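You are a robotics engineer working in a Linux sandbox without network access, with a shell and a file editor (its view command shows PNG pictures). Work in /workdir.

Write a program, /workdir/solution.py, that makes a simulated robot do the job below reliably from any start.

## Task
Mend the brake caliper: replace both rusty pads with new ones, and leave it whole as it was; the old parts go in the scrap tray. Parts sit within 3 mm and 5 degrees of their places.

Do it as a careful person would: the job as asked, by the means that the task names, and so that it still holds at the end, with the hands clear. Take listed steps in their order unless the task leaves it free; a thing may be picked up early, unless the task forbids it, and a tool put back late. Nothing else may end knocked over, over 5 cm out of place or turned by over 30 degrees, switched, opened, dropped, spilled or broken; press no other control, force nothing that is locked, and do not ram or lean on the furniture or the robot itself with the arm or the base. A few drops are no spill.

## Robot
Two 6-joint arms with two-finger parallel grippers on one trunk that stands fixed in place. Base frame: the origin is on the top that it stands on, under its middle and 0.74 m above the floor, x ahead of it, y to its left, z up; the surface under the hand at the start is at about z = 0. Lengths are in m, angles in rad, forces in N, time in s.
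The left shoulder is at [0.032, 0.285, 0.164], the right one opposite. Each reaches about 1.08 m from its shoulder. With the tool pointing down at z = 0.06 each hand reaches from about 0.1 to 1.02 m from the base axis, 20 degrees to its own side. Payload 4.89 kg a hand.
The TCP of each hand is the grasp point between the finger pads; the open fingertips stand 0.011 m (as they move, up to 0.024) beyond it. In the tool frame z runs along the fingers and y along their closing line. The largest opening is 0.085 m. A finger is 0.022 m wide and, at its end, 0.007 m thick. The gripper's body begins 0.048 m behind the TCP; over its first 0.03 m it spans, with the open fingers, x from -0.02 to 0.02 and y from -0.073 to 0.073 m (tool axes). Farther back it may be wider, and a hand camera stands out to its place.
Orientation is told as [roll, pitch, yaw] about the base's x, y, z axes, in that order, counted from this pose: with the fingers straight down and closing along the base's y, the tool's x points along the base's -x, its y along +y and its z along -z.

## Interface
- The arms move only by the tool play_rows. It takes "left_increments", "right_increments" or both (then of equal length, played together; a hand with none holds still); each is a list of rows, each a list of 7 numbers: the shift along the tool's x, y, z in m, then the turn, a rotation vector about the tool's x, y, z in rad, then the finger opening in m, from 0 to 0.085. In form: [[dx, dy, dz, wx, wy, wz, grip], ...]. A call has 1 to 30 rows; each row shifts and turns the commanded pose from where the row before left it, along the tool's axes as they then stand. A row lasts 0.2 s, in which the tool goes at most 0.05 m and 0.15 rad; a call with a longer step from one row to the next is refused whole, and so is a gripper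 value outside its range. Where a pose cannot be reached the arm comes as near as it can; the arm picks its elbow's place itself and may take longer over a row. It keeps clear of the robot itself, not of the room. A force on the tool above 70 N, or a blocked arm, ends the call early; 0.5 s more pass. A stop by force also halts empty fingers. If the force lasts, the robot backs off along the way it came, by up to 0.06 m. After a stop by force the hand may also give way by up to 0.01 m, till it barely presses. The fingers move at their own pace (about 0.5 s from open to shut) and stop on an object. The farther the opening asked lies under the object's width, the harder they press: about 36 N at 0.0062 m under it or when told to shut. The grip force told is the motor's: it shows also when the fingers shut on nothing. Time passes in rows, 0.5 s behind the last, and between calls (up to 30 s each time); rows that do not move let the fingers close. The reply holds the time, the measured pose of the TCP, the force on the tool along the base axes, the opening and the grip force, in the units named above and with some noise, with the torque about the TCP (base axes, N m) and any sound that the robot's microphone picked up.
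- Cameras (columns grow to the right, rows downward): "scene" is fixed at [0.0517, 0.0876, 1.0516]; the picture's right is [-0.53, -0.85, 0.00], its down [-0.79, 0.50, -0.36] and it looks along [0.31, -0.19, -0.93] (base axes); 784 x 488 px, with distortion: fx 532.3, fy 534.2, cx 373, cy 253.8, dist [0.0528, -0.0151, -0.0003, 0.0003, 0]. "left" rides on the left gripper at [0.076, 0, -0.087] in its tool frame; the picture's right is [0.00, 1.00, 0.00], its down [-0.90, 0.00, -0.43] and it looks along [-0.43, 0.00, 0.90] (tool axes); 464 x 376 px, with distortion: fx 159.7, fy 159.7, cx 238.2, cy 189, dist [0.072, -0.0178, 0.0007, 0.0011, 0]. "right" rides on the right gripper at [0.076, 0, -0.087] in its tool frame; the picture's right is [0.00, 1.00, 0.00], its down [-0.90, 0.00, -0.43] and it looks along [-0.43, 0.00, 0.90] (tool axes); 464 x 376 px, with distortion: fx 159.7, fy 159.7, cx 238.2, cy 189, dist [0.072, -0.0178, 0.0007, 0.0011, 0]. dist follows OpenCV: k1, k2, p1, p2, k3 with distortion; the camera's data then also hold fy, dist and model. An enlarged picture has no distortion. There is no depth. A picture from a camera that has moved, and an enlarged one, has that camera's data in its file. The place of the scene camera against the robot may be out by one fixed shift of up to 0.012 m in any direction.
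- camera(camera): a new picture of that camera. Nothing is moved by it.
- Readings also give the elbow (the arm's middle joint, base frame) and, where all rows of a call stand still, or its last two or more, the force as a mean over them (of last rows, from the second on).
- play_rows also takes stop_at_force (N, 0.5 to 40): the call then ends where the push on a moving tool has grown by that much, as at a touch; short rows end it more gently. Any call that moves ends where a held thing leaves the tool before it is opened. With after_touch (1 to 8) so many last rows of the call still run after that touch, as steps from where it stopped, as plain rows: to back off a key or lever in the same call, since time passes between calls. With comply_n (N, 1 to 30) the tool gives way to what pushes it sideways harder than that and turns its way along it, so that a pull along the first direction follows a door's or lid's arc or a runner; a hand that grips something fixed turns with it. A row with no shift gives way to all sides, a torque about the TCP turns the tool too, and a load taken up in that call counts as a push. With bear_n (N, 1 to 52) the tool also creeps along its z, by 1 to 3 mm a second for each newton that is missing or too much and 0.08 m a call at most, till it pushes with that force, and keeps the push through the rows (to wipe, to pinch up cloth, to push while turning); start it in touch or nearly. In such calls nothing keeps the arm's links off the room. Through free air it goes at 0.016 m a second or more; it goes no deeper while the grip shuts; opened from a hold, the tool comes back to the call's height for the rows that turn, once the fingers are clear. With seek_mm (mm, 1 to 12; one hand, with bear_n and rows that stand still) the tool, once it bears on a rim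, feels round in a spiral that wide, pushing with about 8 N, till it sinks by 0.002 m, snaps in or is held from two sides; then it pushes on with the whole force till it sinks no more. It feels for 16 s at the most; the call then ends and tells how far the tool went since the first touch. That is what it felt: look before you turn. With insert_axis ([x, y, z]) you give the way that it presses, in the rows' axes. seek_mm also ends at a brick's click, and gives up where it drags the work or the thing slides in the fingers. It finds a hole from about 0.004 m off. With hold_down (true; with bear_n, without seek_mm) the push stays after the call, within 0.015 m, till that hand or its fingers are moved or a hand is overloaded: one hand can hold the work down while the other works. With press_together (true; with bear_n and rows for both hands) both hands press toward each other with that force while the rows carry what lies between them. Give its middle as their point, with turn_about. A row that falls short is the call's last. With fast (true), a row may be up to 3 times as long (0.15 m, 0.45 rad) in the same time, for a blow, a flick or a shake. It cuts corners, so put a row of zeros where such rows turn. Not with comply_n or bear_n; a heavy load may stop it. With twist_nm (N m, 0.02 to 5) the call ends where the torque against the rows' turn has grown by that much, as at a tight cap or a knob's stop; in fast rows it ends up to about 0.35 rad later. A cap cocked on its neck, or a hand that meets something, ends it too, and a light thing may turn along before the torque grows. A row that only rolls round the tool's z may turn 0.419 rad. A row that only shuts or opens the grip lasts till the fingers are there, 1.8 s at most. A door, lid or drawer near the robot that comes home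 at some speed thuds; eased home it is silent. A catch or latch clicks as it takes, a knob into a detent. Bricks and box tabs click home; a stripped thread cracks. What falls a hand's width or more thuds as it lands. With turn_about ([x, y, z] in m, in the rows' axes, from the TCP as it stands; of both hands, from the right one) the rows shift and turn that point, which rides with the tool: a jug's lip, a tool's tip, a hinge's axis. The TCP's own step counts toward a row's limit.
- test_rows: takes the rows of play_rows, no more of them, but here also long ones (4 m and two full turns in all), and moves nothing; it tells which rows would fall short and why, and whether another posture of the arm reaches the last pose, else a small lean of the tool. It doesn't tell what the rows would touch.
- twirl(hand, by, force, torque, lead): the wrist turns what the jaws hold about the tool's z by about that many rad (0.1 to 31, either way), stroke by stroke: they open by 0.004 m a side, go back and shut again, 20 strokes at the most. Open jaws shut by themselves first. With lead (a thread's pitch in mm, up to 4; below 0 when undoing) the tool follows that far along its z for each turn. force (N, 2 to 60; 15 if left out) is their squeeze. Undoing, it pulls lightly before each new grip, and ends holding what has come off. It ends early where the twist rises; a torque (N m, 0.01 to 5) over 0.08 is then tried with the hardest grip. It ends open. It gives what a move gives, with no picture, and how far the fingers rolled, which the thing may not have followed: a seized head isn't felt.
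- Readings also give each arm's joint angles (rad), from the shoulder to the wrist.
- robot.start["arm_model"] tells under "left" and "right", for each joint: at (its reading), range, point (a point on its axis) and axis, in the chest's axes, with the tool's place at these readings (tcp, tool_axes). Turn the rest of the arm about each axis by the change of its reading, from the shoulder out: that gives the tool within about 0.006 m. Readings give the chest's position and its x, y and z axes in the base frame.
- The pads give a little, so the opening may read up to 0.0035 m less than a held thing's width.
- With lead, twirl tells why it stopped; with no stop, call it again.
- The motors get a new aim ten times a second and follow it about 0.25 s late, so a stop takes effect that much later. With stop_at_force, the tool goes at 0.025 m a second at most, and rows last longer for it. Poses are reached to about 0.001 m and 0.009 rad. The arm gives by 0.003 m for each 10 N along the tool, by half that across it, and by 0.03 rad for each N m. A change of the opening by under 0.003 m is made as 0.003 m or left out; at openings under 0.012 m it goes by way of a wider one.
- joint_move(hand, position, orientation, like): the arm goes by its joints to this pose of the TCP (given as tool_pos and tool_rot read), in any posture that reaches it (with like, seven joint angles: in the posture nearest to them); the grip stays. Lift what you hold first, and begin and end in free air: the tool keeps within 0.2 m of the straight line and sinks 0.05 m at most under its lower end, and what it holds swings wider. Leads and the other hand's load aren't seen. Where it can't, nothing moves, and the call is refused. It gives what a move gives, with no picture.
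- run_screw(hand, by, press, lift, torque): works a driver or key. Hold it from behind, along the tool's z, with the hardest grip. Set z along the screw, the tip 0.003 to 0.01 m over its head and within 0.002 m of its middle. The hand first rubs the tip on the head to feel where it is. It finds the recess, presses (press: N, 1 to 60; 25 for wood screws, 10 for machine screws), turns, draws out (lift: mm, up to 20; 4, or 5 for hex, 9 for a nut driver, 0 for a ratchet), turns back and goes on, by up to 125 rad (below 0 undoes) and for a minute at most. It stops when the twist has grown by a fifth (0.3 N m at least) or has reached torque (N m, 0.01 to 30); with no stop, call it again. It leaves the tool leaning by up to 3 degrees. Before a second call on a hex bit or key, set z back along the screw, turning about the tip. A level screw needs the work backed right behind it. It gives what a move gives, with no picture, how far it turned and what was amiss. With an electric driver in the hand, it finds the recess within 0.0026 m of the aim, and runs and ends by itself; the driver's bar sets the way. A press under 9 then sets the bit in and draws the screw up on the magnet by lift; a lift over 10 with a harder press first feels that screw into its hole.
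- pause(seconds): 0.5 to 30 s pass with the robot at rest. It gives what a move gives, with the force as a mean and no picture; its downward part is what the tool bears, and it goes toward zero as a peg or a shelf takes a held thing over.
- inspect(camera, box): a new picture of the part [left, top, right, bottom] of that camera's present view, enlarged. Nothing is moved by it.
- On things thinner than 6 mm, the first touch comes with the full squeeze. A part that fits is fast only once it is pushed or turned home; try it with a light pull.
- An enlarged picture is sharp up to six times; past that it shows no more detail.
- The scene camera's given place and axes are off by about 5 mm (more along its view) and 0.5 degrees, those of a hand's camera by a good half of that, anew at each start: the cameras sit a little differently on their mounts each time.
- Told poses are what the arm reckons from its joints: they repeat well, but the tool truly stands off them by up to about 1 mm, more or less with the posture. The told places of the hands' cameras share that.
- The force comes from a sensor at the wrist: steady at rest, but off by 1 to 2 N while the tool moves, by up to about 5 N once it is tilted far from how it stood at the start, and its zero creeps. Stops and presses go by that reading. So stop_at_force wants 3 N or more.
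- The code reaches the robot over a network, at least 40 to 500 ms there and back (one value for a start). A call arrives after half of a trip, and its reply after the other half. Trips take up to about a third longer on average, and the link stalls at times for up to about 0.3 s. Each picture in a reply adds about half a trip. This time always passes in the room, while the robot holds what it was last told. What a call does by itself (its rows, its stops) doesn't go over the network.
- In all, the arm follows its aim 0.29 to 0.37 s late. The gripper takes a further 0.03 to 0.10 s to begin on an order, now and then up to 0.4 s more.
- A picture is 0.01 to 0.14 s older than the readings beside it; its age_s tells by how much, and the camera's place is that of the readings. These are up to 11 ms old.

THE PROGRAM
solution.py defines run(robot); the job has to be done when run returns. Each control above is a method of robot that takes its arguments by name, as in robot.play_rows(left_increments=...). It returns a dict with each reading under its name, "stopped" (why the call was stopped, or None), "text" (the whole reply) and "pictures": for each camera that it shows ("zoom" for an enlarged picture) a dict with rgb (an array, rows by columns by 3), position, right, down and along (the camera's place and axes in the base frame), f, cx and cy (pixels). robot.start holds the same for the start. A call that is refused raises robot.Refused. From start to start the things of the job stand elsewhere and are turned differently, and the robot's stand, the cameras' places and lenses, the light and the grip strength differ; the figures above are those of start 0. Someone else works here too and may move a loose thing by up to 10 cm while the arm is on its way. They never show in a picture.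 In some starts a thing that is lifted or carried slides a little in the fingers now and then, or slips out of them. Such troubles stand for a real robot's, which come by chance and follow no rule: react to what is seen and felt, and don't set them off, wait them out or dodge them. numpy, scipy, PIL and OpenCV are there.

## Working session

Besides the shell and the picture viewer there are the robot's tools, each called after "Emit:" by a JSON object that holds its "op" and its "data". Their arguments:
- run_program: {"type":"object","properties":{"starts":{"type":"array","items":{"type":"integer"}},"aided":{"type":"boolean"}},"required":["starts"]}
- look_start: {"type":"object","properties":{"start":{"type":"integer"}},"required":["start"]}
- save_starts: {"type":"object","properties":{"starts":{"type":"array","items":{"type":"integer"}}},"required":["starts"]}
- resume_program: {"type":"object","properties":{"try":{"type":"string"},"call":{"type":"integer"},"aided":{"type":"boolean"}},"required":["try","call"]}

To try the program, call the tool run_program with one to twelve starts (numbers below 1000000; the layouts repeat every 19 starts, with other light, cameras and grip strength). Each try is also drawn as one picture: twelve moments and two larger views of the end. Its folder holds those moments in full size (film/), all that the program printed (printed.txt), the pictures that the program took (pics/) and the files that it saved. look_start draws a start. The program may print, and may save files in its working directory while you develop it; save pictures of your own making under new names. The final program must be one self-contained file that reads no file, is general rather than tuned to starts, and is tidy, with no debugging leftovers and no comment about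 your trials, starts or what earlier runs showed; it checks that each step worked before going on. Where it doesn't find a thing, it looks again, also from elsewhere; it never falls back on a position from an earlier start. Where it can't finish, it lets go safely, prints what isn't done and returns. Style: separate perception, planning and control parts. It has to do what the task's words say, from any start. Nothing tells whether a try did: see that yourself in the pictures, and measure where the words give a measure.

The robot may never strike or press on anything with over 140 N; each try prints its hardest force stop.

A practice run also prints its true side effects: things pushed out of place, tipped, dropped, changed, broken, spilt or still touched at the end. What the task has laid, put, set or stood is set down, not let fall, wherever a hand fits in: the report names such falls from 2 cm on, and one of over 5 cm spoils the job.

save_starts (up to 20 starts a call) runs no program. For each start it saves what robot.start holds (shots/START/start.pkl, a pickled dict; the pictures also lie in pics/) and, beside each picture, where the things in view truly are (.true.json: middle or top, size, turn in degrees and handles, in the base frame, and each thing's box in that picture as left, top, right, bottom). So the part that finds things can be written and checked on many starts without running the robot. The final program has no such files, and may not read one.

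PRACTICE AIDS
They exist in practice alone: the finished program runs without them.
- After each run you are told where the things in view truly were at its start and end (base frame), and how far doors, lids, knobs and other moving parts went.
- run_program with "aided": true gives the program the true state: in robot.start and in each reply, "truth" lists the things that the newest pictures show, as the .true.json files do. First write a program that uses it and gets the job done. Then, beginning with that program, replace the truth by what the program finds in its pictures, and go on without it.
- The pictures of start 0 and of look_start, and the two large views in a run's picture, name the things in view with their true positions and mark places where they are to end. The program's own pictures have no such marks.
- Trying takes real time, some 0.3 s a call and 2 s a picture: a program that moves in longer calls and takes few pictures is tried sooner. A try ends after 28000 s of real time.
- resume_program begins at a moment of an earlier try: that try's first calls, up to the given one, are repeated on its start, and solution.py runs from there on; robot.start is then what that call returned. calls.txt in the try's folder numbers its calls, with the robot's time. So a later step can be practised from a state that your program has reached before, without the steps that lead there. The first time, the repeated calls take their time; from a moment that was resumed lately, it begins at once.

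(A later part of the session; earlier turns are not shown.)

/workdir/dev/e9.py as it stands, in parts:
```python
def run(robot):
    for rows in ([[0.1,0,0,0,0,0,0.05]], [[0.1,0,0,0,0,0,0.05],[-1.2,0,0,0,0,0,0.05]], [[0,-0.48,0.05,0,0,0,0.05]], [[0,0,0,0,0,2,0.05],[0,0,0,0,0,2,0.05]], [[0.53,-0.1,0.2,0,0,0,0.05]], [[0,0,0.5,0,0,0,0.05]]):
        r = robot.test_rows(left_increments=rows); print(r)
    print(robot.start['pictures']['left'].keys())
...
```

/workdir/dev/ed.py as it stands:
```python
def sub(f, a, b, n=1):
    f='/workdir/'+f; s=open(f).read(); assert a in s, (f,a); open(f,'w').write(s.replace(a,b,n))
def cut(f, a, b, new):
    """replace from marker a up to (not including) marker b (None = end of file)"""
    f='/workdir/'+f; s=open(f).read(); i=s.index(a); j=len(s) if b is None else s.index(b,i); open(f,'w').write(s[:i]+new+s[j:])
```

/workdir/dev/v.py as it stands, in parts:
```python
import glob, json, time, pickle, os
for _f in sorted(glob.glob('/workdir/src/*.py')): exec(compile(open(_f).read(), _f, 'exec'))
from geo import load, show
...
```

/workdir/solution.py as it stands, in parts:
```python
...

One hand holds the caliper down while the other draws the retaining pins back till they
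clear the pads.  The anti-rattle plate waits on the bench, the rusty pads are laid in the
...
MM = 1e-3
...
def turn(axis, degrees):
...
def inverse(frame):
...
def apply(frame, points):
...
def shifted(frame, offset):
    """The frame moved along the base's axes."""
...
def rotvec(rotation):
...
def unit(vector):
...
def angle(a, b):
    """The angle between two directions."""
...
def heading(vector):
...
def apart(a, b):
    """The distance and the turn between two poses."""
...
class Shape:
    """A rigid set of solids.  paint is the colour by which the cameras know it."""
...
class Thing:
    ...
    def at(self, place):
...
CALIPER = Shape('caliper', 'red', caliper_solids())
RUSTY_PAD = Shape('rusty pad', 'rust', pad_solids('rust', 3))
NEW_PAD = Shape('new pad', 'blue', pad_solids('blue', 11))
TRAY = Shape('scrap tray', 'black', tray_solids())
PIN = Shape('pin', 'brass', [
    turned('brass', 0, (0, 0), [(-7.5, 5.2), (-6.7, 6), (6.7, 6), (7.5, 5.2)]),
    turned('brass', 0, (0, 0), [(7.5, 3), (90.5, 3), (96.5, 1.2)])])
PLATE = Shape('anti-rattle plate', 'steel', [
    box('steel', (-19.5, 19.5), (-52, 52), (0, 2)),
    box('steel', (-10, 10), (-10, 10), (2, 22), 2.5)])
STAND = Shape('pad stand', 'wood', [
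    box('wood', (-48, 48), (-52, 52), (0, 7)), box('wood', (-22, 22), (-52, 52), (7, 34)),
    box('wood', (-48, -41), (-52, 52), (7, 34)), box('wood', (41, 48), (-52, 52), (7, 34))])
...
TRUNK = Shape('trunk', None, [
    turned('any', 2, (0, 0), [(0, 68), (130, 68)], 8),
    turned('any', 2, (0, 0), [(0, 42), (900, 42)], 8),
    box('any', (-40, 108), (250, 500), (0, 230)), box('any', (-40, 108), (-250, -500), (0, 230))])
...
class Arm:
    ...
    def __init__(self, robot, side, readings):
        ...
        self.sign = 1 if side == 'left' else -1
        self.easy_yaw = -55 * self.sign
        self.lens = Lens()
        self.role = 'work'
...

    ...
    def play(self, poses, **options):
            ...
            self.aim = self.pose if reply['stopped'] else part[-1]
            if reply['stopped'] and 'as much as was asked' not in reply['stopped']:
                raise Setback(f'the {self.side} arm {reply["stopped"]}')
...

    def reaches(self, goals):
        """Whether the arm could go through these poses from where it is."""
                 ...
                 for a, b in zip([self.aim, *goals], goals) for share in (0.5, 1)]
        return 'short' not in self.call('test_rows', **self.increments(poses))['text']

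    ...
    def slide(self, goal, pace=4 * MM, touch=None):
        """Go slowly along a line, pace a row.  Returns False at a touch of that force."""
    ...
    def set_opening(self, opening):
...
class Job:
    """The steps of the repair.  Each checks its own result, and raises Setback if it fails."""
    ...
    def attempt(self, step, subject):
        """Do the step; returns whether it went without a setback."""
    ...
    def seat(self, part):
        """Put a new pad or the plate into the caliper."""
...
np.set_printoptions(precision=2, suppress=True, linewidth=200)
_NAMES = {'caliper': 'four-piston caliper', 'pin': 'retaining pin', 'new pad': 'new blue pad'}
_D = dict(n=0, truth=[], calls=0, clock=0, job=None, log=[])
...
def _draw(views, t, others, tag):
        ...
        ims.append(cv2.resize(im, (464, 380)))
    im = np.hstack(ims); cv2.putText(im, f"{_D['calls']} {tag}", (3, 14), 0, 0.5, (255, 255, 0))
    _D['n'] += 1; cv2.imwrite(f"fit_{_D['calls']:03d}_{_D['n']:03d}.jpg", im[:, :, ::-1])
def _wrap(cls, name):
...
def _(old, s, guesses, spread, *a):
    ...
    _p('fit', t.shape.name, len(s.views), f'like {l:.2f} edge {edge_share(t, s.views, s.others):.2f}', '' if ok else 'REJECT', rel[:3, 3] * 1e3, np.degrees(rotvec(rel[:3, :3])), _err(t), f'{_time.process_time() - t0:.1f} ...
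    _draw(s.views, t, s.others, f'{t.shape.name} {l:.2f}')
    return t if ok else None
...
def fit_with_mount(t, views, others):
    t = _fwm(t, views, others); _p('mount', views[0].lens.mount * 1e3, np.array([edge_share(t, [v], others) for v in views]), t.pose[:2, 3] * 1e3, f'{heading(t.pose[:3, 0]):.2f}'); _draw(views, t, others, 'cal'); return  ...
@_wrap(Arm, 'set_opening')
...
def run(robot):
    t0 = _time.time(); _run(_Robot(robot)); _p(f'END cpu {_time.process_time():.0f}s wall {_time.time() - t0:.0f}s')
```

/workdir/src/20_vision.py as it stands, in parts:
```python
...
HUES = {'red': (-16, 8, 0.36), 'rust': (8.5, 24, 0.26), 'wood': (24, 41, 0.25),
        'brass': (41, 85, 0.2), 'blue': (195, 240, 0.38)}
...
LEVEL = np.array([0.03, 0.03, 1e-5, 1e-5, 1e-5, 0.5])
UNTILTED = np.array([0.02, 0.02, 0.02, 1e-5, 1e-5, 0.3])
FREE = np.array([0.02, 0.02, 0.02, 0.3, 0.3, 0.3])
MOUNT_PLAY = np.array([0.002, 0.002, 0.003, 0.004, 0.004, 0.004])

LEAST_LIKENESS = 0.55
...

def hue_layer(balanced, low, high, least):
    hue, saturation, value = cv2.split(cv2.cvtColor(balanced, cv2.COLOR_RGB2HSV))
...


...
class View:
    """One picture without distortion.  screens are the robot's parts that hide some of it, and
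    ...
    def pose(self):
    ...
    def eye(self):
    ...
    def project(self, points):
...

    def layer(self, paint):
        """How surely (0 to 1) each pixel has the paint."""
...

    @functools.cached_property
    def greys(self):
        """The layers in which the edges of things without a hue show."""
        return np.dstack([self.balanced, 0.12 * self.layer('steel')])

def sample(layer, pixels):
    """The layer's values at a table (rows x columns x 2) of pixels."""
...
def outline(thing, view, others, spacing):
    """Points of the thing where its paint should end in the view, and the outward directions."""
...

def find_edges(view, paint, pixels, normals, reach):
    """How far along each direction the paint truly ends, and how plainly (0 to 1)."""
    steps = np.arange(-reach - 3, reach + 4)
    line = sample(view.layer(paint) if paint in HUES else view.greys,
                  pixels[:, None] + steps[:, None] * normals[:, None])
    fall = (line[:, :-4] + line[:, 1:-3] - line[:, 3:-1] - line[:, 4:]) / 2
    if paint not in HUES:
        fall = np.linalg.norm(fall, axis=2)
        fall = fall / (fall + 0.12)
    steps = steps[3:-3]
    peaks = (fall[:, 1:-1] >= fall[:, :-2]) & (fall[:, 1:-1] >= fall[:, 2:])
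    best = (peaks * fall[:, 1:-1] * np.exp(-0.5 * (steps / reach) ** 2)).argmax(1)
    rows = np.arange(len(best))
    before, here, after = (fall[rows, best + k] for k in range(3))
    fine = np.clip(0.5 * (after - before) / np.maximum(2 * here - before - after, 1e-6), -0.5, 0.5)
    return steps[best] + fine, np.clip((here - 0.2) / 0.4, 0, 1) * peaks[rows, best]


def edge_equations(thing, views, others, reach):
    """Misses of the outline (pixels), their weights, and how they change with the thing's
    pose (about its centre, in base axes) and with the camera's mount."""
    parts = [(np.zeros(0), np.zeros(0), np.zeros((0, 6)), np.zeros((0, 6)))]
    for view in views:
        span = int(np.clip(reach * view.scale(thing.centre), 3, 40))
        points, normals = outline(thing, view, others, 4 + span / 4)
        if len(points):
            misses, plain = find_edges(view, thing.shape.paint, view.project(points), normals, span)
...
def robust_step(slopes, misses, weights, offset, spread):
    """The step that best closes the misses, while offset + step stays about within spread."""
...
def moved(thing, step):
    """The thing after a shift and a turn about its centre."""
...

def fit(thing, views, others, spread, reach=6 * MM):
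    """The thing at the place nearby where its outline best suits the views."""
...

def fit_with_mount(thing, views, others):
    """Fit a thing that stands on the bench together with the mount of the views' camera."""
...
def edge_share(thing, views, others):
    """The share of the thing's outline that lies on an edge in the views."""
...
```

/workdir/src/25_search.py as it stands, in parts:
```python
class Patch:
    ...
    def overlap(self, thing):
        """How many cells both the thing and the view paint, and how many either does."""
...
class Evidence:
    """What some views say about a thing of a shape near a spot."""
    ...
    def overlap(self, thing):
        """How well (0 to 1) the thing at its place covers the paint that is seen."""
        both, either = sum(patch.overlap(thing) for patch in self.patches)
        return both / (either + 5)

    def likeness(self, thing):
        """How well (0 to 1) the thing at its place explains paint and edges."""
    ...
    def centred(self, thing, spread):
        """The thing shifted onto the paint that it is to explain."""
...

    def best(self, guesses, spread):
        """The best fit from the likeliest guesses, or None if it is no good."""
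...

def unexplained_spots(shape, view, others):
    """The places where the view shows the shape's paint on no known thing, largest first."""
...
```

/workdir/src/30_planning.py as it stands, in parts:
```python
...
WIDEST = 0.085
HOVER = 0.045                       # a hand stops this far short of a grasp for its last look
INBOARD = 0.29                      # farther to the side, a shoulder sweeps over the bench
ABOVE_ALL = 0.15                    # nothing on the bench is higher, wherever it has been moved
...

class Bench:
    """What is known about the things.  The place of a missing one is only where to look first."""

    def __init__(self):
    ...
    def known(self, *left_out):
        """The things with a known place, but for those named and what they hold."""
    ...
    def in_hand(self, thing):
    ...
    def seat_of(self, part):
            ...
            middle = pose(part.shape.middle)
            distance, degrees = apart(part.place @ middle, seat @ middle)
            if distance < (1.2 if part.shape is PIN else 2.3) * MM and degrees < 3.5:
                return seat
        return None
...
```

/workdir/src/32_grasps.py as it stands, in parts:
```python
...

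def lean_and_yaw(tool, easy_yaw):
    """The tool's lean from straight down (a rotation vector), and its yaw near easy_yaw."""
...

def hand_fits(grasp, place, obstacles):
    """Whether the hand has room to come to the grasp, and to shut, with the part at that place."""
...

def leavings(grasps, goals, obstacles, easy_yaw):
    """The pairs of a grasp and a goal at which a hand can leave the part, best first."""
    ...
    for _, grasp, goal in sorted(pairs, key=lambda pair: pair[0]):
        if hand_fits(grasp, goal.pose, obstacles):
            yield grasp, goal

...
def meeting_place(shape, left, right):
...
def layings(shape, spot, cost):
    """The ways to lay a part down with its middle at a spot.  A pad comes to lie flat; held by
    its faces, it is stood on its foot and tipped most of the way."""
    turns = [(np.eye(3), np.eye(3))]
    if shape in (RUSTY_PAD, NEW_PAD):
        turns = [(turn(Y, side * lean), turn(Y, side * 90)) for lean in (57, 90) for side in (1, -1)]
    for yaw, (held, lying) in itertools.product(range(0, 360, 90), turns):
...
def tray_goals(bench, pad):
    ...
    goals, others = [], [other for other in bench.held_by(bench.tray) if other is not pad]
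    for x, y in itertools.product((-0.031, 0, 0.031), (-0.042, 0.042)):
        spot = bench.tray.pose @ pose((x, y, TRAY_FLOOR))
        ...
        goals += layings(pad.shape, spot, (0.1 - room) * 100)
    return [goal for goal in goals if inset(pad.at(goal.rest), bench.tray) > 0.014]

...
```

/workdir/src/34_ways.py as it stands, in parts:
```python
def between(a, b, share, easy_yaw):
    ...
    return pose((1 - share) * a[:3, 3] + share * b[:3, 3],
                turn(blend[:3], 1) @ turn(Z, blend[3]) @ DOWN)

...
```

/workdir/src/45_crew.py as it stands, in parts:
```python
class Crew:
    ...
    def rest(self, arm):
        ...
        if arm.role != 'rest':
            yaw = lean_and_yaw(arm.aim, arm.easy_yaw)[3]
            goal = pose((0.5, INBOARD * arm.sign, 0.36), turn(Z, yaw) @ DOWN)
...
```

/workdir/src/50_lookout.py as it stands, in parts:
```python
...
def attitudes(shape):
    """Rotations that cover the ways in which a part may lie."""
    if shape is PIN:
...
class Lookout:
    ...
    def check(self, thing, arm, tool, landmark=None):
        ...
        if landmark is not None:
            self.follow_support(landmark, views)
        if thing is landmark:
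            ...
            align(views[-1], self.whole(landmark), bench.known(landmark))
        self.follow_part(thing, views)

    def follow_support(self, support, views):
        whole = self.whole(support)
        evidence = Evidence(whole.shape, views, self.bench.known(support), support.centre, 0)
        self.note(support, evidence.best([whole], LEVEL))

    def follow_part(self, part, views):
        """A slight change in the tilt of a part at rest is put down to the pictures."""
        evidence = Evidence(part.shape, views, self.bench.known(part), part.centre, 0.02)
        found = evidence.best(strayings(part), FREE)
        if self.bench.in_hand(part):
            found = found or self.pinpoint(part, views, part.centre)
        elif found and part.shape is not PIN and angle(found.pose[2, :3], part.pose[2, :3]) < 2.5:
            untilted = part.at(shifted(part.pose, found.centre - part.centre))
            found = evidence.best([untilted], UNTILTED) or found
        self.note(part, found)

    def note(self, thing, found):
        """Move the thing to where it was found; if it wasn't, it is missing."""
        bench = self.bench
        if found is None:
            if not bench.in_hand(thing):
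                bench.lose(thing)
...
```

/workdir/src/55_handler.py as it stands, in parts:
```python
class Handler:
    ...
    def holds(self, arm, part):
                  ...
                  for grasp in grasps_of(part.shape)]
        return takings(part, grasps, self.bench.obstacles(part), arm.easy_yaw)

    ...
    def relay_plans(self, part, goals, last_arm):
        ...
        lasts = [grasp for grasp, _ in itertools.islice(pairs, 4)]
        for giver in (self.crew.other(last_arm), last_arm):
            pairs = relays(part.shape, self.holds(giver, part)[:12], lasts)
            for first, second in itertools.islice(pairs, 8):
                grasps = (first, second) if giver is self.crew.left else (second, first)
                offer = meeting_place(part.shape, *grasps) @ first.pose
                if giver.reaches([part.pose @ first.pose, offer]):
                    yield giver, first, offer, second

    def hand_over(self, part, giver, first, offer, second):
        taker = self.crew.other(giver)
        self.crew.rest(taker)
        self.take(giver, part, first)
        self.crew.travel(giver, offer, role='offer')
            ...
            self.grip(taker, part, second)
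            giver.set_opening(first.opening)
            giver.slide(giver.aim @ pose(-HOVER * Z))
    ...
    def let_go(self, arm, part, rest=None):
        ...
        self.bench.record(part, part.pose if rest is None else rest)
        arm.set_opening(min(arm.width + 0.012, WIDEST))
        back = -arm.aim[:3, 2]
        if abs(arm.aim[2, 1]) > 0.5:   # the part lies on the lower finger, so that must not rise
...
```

View /tmp/a.png

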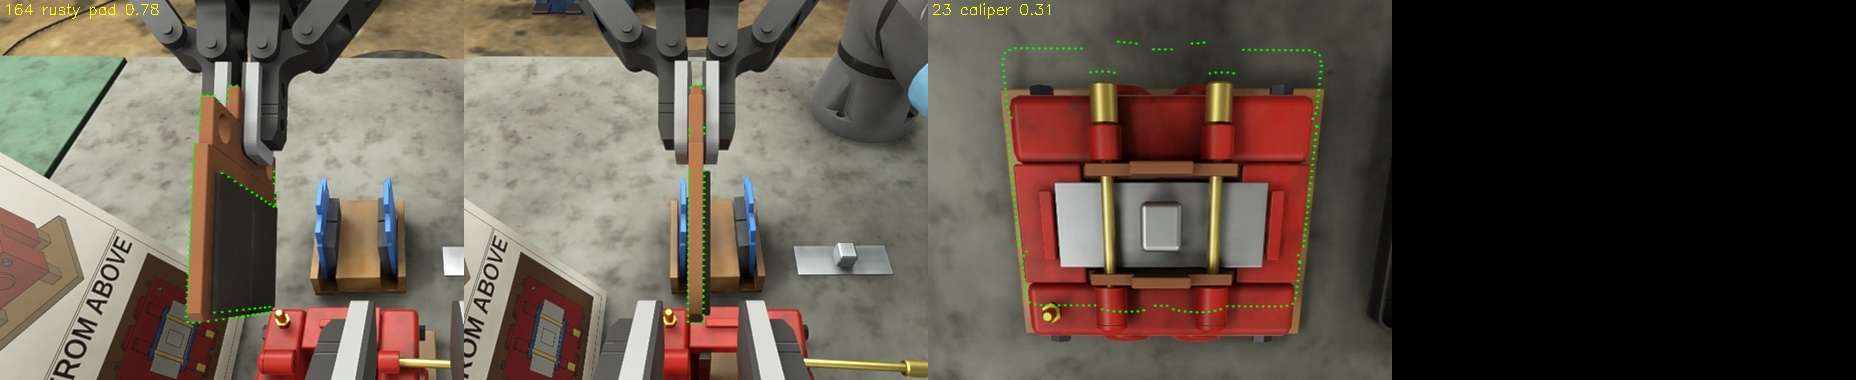

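```bash
cd /workdir && PYTHONPATH=dev python - <<'E'
from ed import *
import re,glob
f='src/20_vision.py'
cut(f,'def find_edges','def edge_equations','''def find_edges(view, paint, pixels, normals, reach):
    """How far along each direction the paint truly ends, and how plainly (0 to 1).  That is where
    the picture changes most, close to where the paint gives out."""
    steps = np.arange(-reach - 3, reach + 4)

    def fall(layer):
        line = sample(layer, pixels[:, None] + steps[:, None] * normals[:, None])
        return (line[:, :-4] + line[:, 1:-3] - line[:, 3:-1] - line[:, 4:]) / 2

    change = np.linalg.norm(fall(view.balanced), axis=2)
    if paint in HUES:
        plain = cv2.dilate(fall(view.layer(paint)), np.ones((1, 5)))
    elif paint == 'steel':
        change = np.hypot(change, 0.1 * fall(view.layer(paint)))
        plain = change / (change + 0.12)
    else:
        plain = -fall(np.log(view.balanced.mean(2) + 0.05))
    before, here, after = change[:, :-2], change[:, 1:-1], change[:, 2:]
    plain = np.clip((plain[:, 1:-1] - 0.2) / 0.4, 0, 1) * (here >= before) * (here >= after)
    misses = steps[3:-3] + np.clip(
        0.5 * (after - before) / np.maximum(2 * here - before - after, 1e-6), -0.5, 0.5)
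    best = (plain * here / (here + 0.12) * np.exp(-0.5 * (misses / reach) ** 2)).argmax(1)
    return misses[np.arange(len(best)), best], plain[np.arange(len(best)), best]


''')
cut(f,'''
    @functools.cached_property
    def greys''','def sample','\n\n')
cut(f,'def fit(thing','def fit_with_mount','''def fit(thing, views, others, spread, reach=6 * MM, axes=np.eye(3)):
    """The thing at the place nearby where its outline best suits the views.  The spread is counted
    along and about the axes."""
    offset, basis = np.zeros(6), np.kron(np.eye(2), axes)
    for span in np.geomspace(reach, 0.8 * MM, 7):
        misses, weights, slopes, _ = edge_equations(thing, views, others, span)
        step = robust_step(slopes @ basis, misses, weights, offset, spread)
        thing, offset = moved(thing, basis @ step), offset + step
    return thing


''')
sub(f,"MOUNT_PLAY = ","PINCHED = np.array([0.02, 1e-4, 0.02, 1e-4, 0.3, 1e-4])   # in the axes of the holding tool\nMOUNT_PLAY = ")
f='src/25_search.py'
cut(f,'    def best(','def unexplained_spots','''    def best(self, guesses, spread, axes=np.eye(3)):
        """The best fit from the likeliest guesses, or None if it is no good."""
        if len(guesses) > 6:
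            guesses = sorted(guesses, key=self.overlap)[-(3 + len(guesses) // 20):]
        fits = [fit(guess, self.views, self.others, spread, 6 * MM, axes) for guess in guesses]
        found = fit(max(fits, key=self.likeness), self.views, self.others, spread, 3 * MM, axes)
        return found if self.likeness(found) >= LEAST_LIKENESS else None


''')
sub(f,'''covers the paint that is seen."""
        both, either = sum(patch.overlap(thing) for patch in self.patches)
        return both / (either + 5)''','''covers the paint, and keeps out of the bench."""
        both, either = sum(patch.overlap(thing) for patch in self.patches)
        return both / (either + 5) * np.clip(1.1 + thing.foot / 0.03, 0, 1)''')

# sign instead of easy_yaw
for g in glob.glob('/workdir/src/*.py'):
    s=open(g).read()
    s=s.replace("        self.easy_yaw = -55 * self.sign\n","")
    s=s.replace('.easy_yaw','.sign').replace('easy_yaw','sign'); open(g,'w').write(s)
f='src/32_grasps.py'
cut(f,'def lean_and_yaw','def hand_fits','''def lean_and_twist(tool, sign):
    """The tool's lean from straight down (a rotation vector), and how far it is twisted from the
    middle of the wrist's range.  sign is 1 for the left arm and -1 for the right."""
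    axis, degrees = unit(np.cross(-Z, tool[:3, 2])), angle(-Z, tool[:3, 2])
    upright = turn(Z, EASY_YAW * sign) @ turn(axis, -degrees)
    return np.r_[axis * degrees, heading(upright @ -tool[:3, 0])]


def eased_yaw(tool, sign):
    """The yaw nearest to the tool's that the wrist can take anywhere over the bench."""
    return np.clip(lean_and_twist(tool, sign)[3], -100, 60) - EASY_YAW * sign


def strain(tool, sign):
    """A penalty for a tool that leans, most of all toward its own shoulder, or is twisted."""
    *lean, twist = lean_and_twist(tool, sign)
    lean = np.linalg.norm(lean)
    cramp = max(0.3 - np.linalg.norm(apply(tool, -0.24 * Z)[:2] - (0.06, 0.42 * sign)), 0)
    return lean * (0.033 + cramp) + (lean / 45) ** 4 + (twist / 90) ** 2


''')
sub('src/30_planning.py','INBOARD = ','EASY_YAW = 55                       # turned so far inward, a wrist is amid its range\nINBOARD = ')
sub('src/34_ways.py','lean_and_yaw','lean_and_twist',2)
sub('src/34_ways.py','turn(Z, blend[3])','turn(Z, blend[3] - EASY_YAW * sign)')
sub('src/45_crew.py','lean_and_yaw(arm.aim, arm.sign)[3]','eased_yaw(arm.aim, arm.sign)')
sub('src/50_lookout.py','lean_and_yaw(arm.aim, arm.sign)[3]','eased_yaw(arm.aim, arm.sign)')
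sub(f,'''        if hand_fits(grasp, goal.pose, obstacles):
''','''        parting = grasp._replace(opening=release(goal.pose @ grasp.pose, grasp.width))
        if hand_fits(parting, goal.pose, obstacles):
''')
sub(f,'''def leavings(''','''def release(tool, width):
    """The opening to let go with.  A part that leans on the lower finger is let down on it."""
    return WIDEST if abs(tool[2, 1]) > 0.55 else min(width + 0.012, WIDEST)


def leavings(''')
sub(f,'(57, 90)','(42, 90)')
sub(f,'tipped most of the way','tipped half the way')
sub(f,'(-0.042, 0.042)','(-0.044, 0.044)')
sub(f,'> 0.014]','> 0.011]')
f='src/55_handler.py'
cut(f,"        arm.set_opening(min(arm.width + 0.012, WIDEST))\n        back",None,'''        arm.set_opening(release(arm.aim, arm.width))
        arm.slide(arm.aim @ pose(-HOVER * Z), 5 * MM)


''')
sub(f,'''                offer = meeting_place(part.shape, *grasps) @ first.pose
                if giver.reaches([part.pose @ first.pose, offer]):
                    yield giver, first, offer, second''','''                place = meeting_place(part.shape, *grasps)
                if (giver.reaches([part.pose @ first.pose, place @ first.pose])
                        and taker.reaches([shifted(place, 0.1 * taker.sign * Y) @ second.pose])):
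                    yield giver, first, place @ first.pose, second''')
sub(f,'''        for giver in (self.crew.other(last_arm), last_arm):
''','''        for giver, taker in itertools.permutations((self.crew.other(last_arm), last_arm)):
''')
sub(f,'''        taker = self.crew.other(giver)
        self.crew.rest(taker)
''','''        """Take the part with one hand, offer it in the air, and take it over with the other."""
        taker = self.crew.other(giver)
        self.crew.rest(taker)
''')
f='src/50_lookout.py'
cut(f,'    def follow_support','    def note','''    def follow_support(self, support, views):
        whole = self.whole(support)
        evidence = Evidence(whole.shape, views, self.bench.known(support), support.centre, 0)
        self.note(support, evidence.best([whole, evidence.centred(whole, LEVEL)], LEVEL))

    def follow_part(self, part, views):
        """A part moves only flat between the fingers.  A slight change in its tilt is put down to
        the pictures, but for a pin."""
        evidence = Evidence(part.shape, views, self.bench.known(part), part.centre, 0.02)
        spread, axes, steady = FREE, np.eye(3), UNTILTED
        if self.bench.in_hand(part):
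            spread, axes, steady = PINCHED, part.support.pose[:3, :3], np.minimum(PINCHED, UNTILTED)
        found = evidence.best(strayings(part), spread, axes)
        if found and part.shape is not PIN and angle(found.pose[2, :3], part.pose[2, :3]) < 2.5:
            untilted = part.at(shifted(part.pose, found.centre - part.centre))
            found = evidence.best([untilted], steady, axes) or found
        if self.bench.in_hand(part):
            found = found or self.pinpoint(part, views, part.centre)
        self.note(part, found)

''')
f='src/30_planning.py'
cut(f,'            distance, degrees = apart(part.place @ middle','                return seat','''            off = inverse(seat @ middle) @ part.place @ middle
            if np.all(np.abs(off[:3, 3]) < SEAT_PLAY[part.shape]) and apart(off, pose())[1] < 4:
''')
sub(f,'''

class Bench''','''
# How far from its seat a part may be seen and still be taken to sit in it.
SEAT_PLAY = {PIN: np.array([1.6, 2.5, 2.5]) * MM, PLATE: np.array([2.5, 2.2, 1.4]) * MM,
             NEW_PAD: np.array([2.8, 2.8, 2.2]) * MM, RUSTY_PAD: np.array([5, 5, 5]) * MM}


class Bench''')
E
cat > dev/debug.py <<'E'


# ---------------- dev-only instrumentation ----------------
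import pickle as _pickle, time as _time, io as _io, os as _os, traceback as _tb, re as _re
_NAMES = {'caliper': 'four-piston caliper', 'pin': 'retaining pin', 'new pad': 'new blue pad'}
_SHAPES = {s.name: s for s in (CALIPER, STAND, TRAY, PIN, PLATE, NEW_PAD, RUSTY_PAD, TRUNK)}
_D = dict(n=0, truth=[], calls=0, clock=0, job=None, robot=None, offline=False)
_print = print
def _fmt(x):
    return '[' + ' '.join(f'{v:.1f}'.replace('-0.0', '0').replace('.0', '') for v in x) + ']' if isinstance(x, np.ndarray) else str(x)
def print(*a):
    line = ' '.join(_fmt(x) for x in a)
    if _D['offline']: _print(line)
    else: open('log.txt', 'a').write(line + '\n')
def _p(*a): print(f"  {_D['calls']}/{_D['clock']:.0f}s", *a)
class _Pk(_pickle.Pickler):
    def persistent_id(s, o):
        if isinstance(o, Shape) and _SHAPES.get(o.name) is o: return o.name
        if isinstance(o, _Robot): return 'robot'
        if isinstance(o, type) and globals().get(o.__name__) is o and o.__name__ not in ('Rotation',): return 'class ' + o.__name__
class _Un(_pickle.Unpickler):
    def persistent_load(s, k): return _D['robot'] if k == 'robot' else globals()[k[6:]] if k.startswith('class ') else _SHAPES[k]
def _save(name, o):
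    with open(name, 'wb') as f: _Pk(f).dump(o)
def _load(name): return _Un(open(name, 'rb')).load()
View.__getstate__ = lambda s: {k: v for k, v in s.__dict__.items() if k not in ('balanced', 'layers')}
def _vs(s, d):
    s.__dict__.update(d); s.layers = {}; s.balanced = cv2.GaussianBlur((s.rgb / (255 * s.lens.tint)).astype(np.float32), (0, 0), 0.7)
View.__setstate__ = _vs
Shape.__getstate__ = lambda s: {k: v for k, v in s.__dict__.items() if k != 'skin'}
class _Robot:
    def __init__(s, r): s._r = r; s.start = r.start; s.Refused = r.Refused; _D['robot'] = s
    def __getattr__(s, name):
        f = getattr(s._r, name)
        def g(**kw):
            r = f(**kw); _D['calls'] += 1; _D['clock'] = r.get('clock', _D['clock'])
            if r.get('pictures') and 'truth' in r: _D['truth'] = r['truth']
            if r.get('heard'): _p('SOUND', r['heard'])
            side = 'left' if 'left_increments' in kw else 'right'
            if r['stopped']: _p('touch' if 'as was asked' in r['stopped'] else 'STOP ' + r['stopped'].split(': ')[-1][:40], side, np.array(r[f'{side}_tool_pos']) * 1e3, 'F', np.array(r[f'{side}_contact_force']))
            if name == 'test_rows' and 'short' in r['text']: _p('test', side, r['text'].split('(')[1][:60])
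            return r
        return g
def _true(t, truth=None):
    c = [x for x in (truth or _D['truth']) if x['name'] == _NAMES.get(t.shape.name, t.shape.name)]
    m = apply(t.pose, _SHAPES[t.shape.name].middle)
    return m, min(c, key=lambda x: np.linalg.norm(x['centre'] - m)) if c else None
def _err(t):
    m, x = _true(t)
    return f"err {_fmt((m - x['centre']) * 1e3)} y{x['yaw']:.0f} t{x['tilt']}" if x else ''
def _overlay(views, t, others, tag):
    ims = []
    for v in views:
        im = v.rgb.copy()
        for u in v.project(outline(t, v, others, 6)[0]): cv2.circle(im, tuple((u * 16).astype(int)), 10, (0, 255, 0), -1, cv2.LINE_AA, 4)
        ims.append(cv2.resize(im, (400, 326), interpolation=cv2.INTER_AREA))
    im = np.hstack(ims); cv2.putText(im, tag, (3, 14), 0, 0.5, (255, 255, 0)); return im[:, :, ::-1]
def _draw(views, t, others, tag):
    _D['n'] += 1; cv2.imwrite(f"fit_{_D['calls']:03d}_{_D['n']:03d}.jpg", _overlay(views, t, others, f"{_D['calls']} {tag}"))
def _wrap(cls, name):
    def deco(new):
        old = getattr(cls, name); setattr(cls, name, lambda *a, **k: new(old, *a, **k))
    return deco
@_wrap(Evidence, 'best')
def _(old, s, guesses, spread, *a):
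    global LEAST_LIKENESS
    keep = LEAST_LIKENESS; LEAST_LIKENESS = -1; t = old(s, guesses, spread, *a); LEAST_LIKENESS = keep
    l = s.likeness(t); _D['fit'] = s, t, l
    if l < keep and not _D['offline']: _report('REJECT')
    return t if l >= keep else None
def _report(tag):
    s, t, l = _D['fit']
    rel = t.pose if t.shape.name == 'caliper' else inverse(_D['job'].bench.caliper.pose) @ t.pose
    _p(tag, t.shape.name.split()[0], f'v{len(s.views)} {l:.2f}/{edge_share(t, s.views, s.others):.2f}', rel[:3, 3] * 1e3, np.degrees(rotvec(rel[:3, :3])), _err(t))
    _draw(s.views, t, s.others, f'{t.shape.name} {l:.2f}')
@_wrap(Lookout, 'note')
def _(old, s, thing, found):
    if found is not None and not _D['offline']: _report('fit')
    old(s, thing, found)
for _n in ('follow_support', 'follow_part', 'pinpoint'):
    @_wrap(Lookout, _n)
    def _(old, s, thing, views, *a, _n=_n):
        if not _D['offline']: _save(f"case_{_D['calls']:03d}_{_n}.pkl", (s, thing, views, a, _D['truth']))
        return old(s, thing, views, *a)
_fwm = fit_with_mount
def fit_with_mount(t, views, others):
    _save(f"case_{_D['calls']:03d}_mount.pkl", (t, views, others, _D['truth']))
    t = _fwm(t, views, others); _p('mount', views[0].lens.mount * 1e3, np.array([edge_share(t, [v], others) for v in views]), t.pose[:2, 3] * 1e3, f'{heading(t.pose[:3, 0]):.2f}'); _draw(views, t, others, 'cal'); return t
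def _where(s): return apply(inverse(_D['job'].bench.caliper.pose), s.pose[:3, 3]) * 1e3, lean_and_twist(s.pose, s.sign)[[0, 1, 3]] - (0, 0, EASY_YAW * s.sign), 'F', s.force
@_wrap(Arm, 'set_opening')
def _(old, s, o):
    old(s, o); _p(s.side, f'jaws {o * 1e3:.0f}>{s.width * 1e3:.1f}', f"{s.readings[s.side + '_grip_force']:.0f}N", *_where(s))
@_wrap(Job, 'attempt')
def _(old, s, step, subject):
    _D['job'] = s
    for a in s.crew.arms: a.readings.pop('pictures', None)
    _save(f"state_{_D['calls']:03d}.pkl", (s, {k: dict(v, rgb=np.zeros(v['rgb'].shape[:2] + (0,))) for k, v in _D['robot'].start['pictures'].items()}))
    return old(s, step, subject)
def _resume(robot, name):
    job, pics = _load(name); robot.start = dict(robot.start, pictures=pics); _D['job'] = job
    _D['calls'] = int(_re.findall(r'\d+', name)[-1])
    return job
_main = run
def run(robot):
    t0 = _time.time()
    try: _main(_Robot(robot))
    except Exception: print(_tb.format_exc()); raise
    _p(f'END cpu {_time.process_time():.0f}s wall {_time.time() - t0:.0f}s')
    lines = open('log.txt').read().splitlines()
    _print(' | '.join([l.strip()[:60] for l in lines if _re.match(r'  [a-z]', l)][:5] + lines[-2:-1]))
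E
cat > dev/pushlog.py <<'E'
def _drive(self, arm, pin, seat, stand_out):
    lack = lambda: -stand_out - (inverse(seat) @ pin.pose)[0, 3]
    for k in range(14):
        if abs(lack()) < MM: break
        arm.slide(shifted(arm.aim, np.clip(lack(), -0.03, 0.009) * seat[:3, 0]), 3 * MM, 26)
        _p('push', f'{lack() * 1e3:.1f}', *_where(arm), 'T', np.array(arm.readings['right_wrist_torque']) * 10, 'L', self.crew.left.force)
    return lack()
Job.drive = _drive
E
cat > last.sh <<'E'
#!/bin/sh
# last.sh [start] : log of the newest run
d=$(ls -d /workdir/runs/*start${1:-*} | tail -1); echo $d; cat $d/log.txt
E
./build.sh dev dev/pushlog.py; sed -i 's/lean_and_yaw/lean_and_twist/; s/,-55)/,1)/; s/,55)/,-1)/' /tmp/t.py; python /tmp/t.py | cut -c1-150 | sed -n 9,11p
cat > /tmp/t2.py <<'E'
import sys; sys.path.insert(0,'/workdir')
import solution as S, pickle, os
os.chdir('/tmp')
class R: 
    start=pickle.load(open('/workdir/shots/0/start.pkl','rb')); Refused=ValueError
j=S.Job(S._Robot(R())); j.attempt(lambda x:0,None); k=S._resume(S._D['robot'],'state_000.pkl'); print(k.bench.pins[0].shape is S.PIN, os.path.getsize('state_000.pkl'))
v=S.View(R.start['pictures']['left'],k.crew.left.lens,[k.crew.left.hand],[]); S._save('x.pkl',(k.lookout,[v])); print(S._load('x.pkl')[1][0].balanced.shape)
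E
python /tmp/t2.py
```

```text
rusty pad 28 direct w5 at[ 0.   0.  89.7] z[ 0. -0. -1.] c0.2 [234.  285.    5.4] [42. -0.  0. 55.] 1.2s
rusty pad 23 direct w5 at[ 0.   0.  89.7] z[ 0. -0. -1.] c0.2 [234.  285.    5.4] [42.  0. -0. 55.] 0.9s
rusty pad 10 direct w76 at[-8.9  0.  30. ] z[1. 0. 0.] c5.1 [265.  197.    9.5] [ -0.   0.   0. -35.] 0.3s
True 8214
(376, 464, 3)
```

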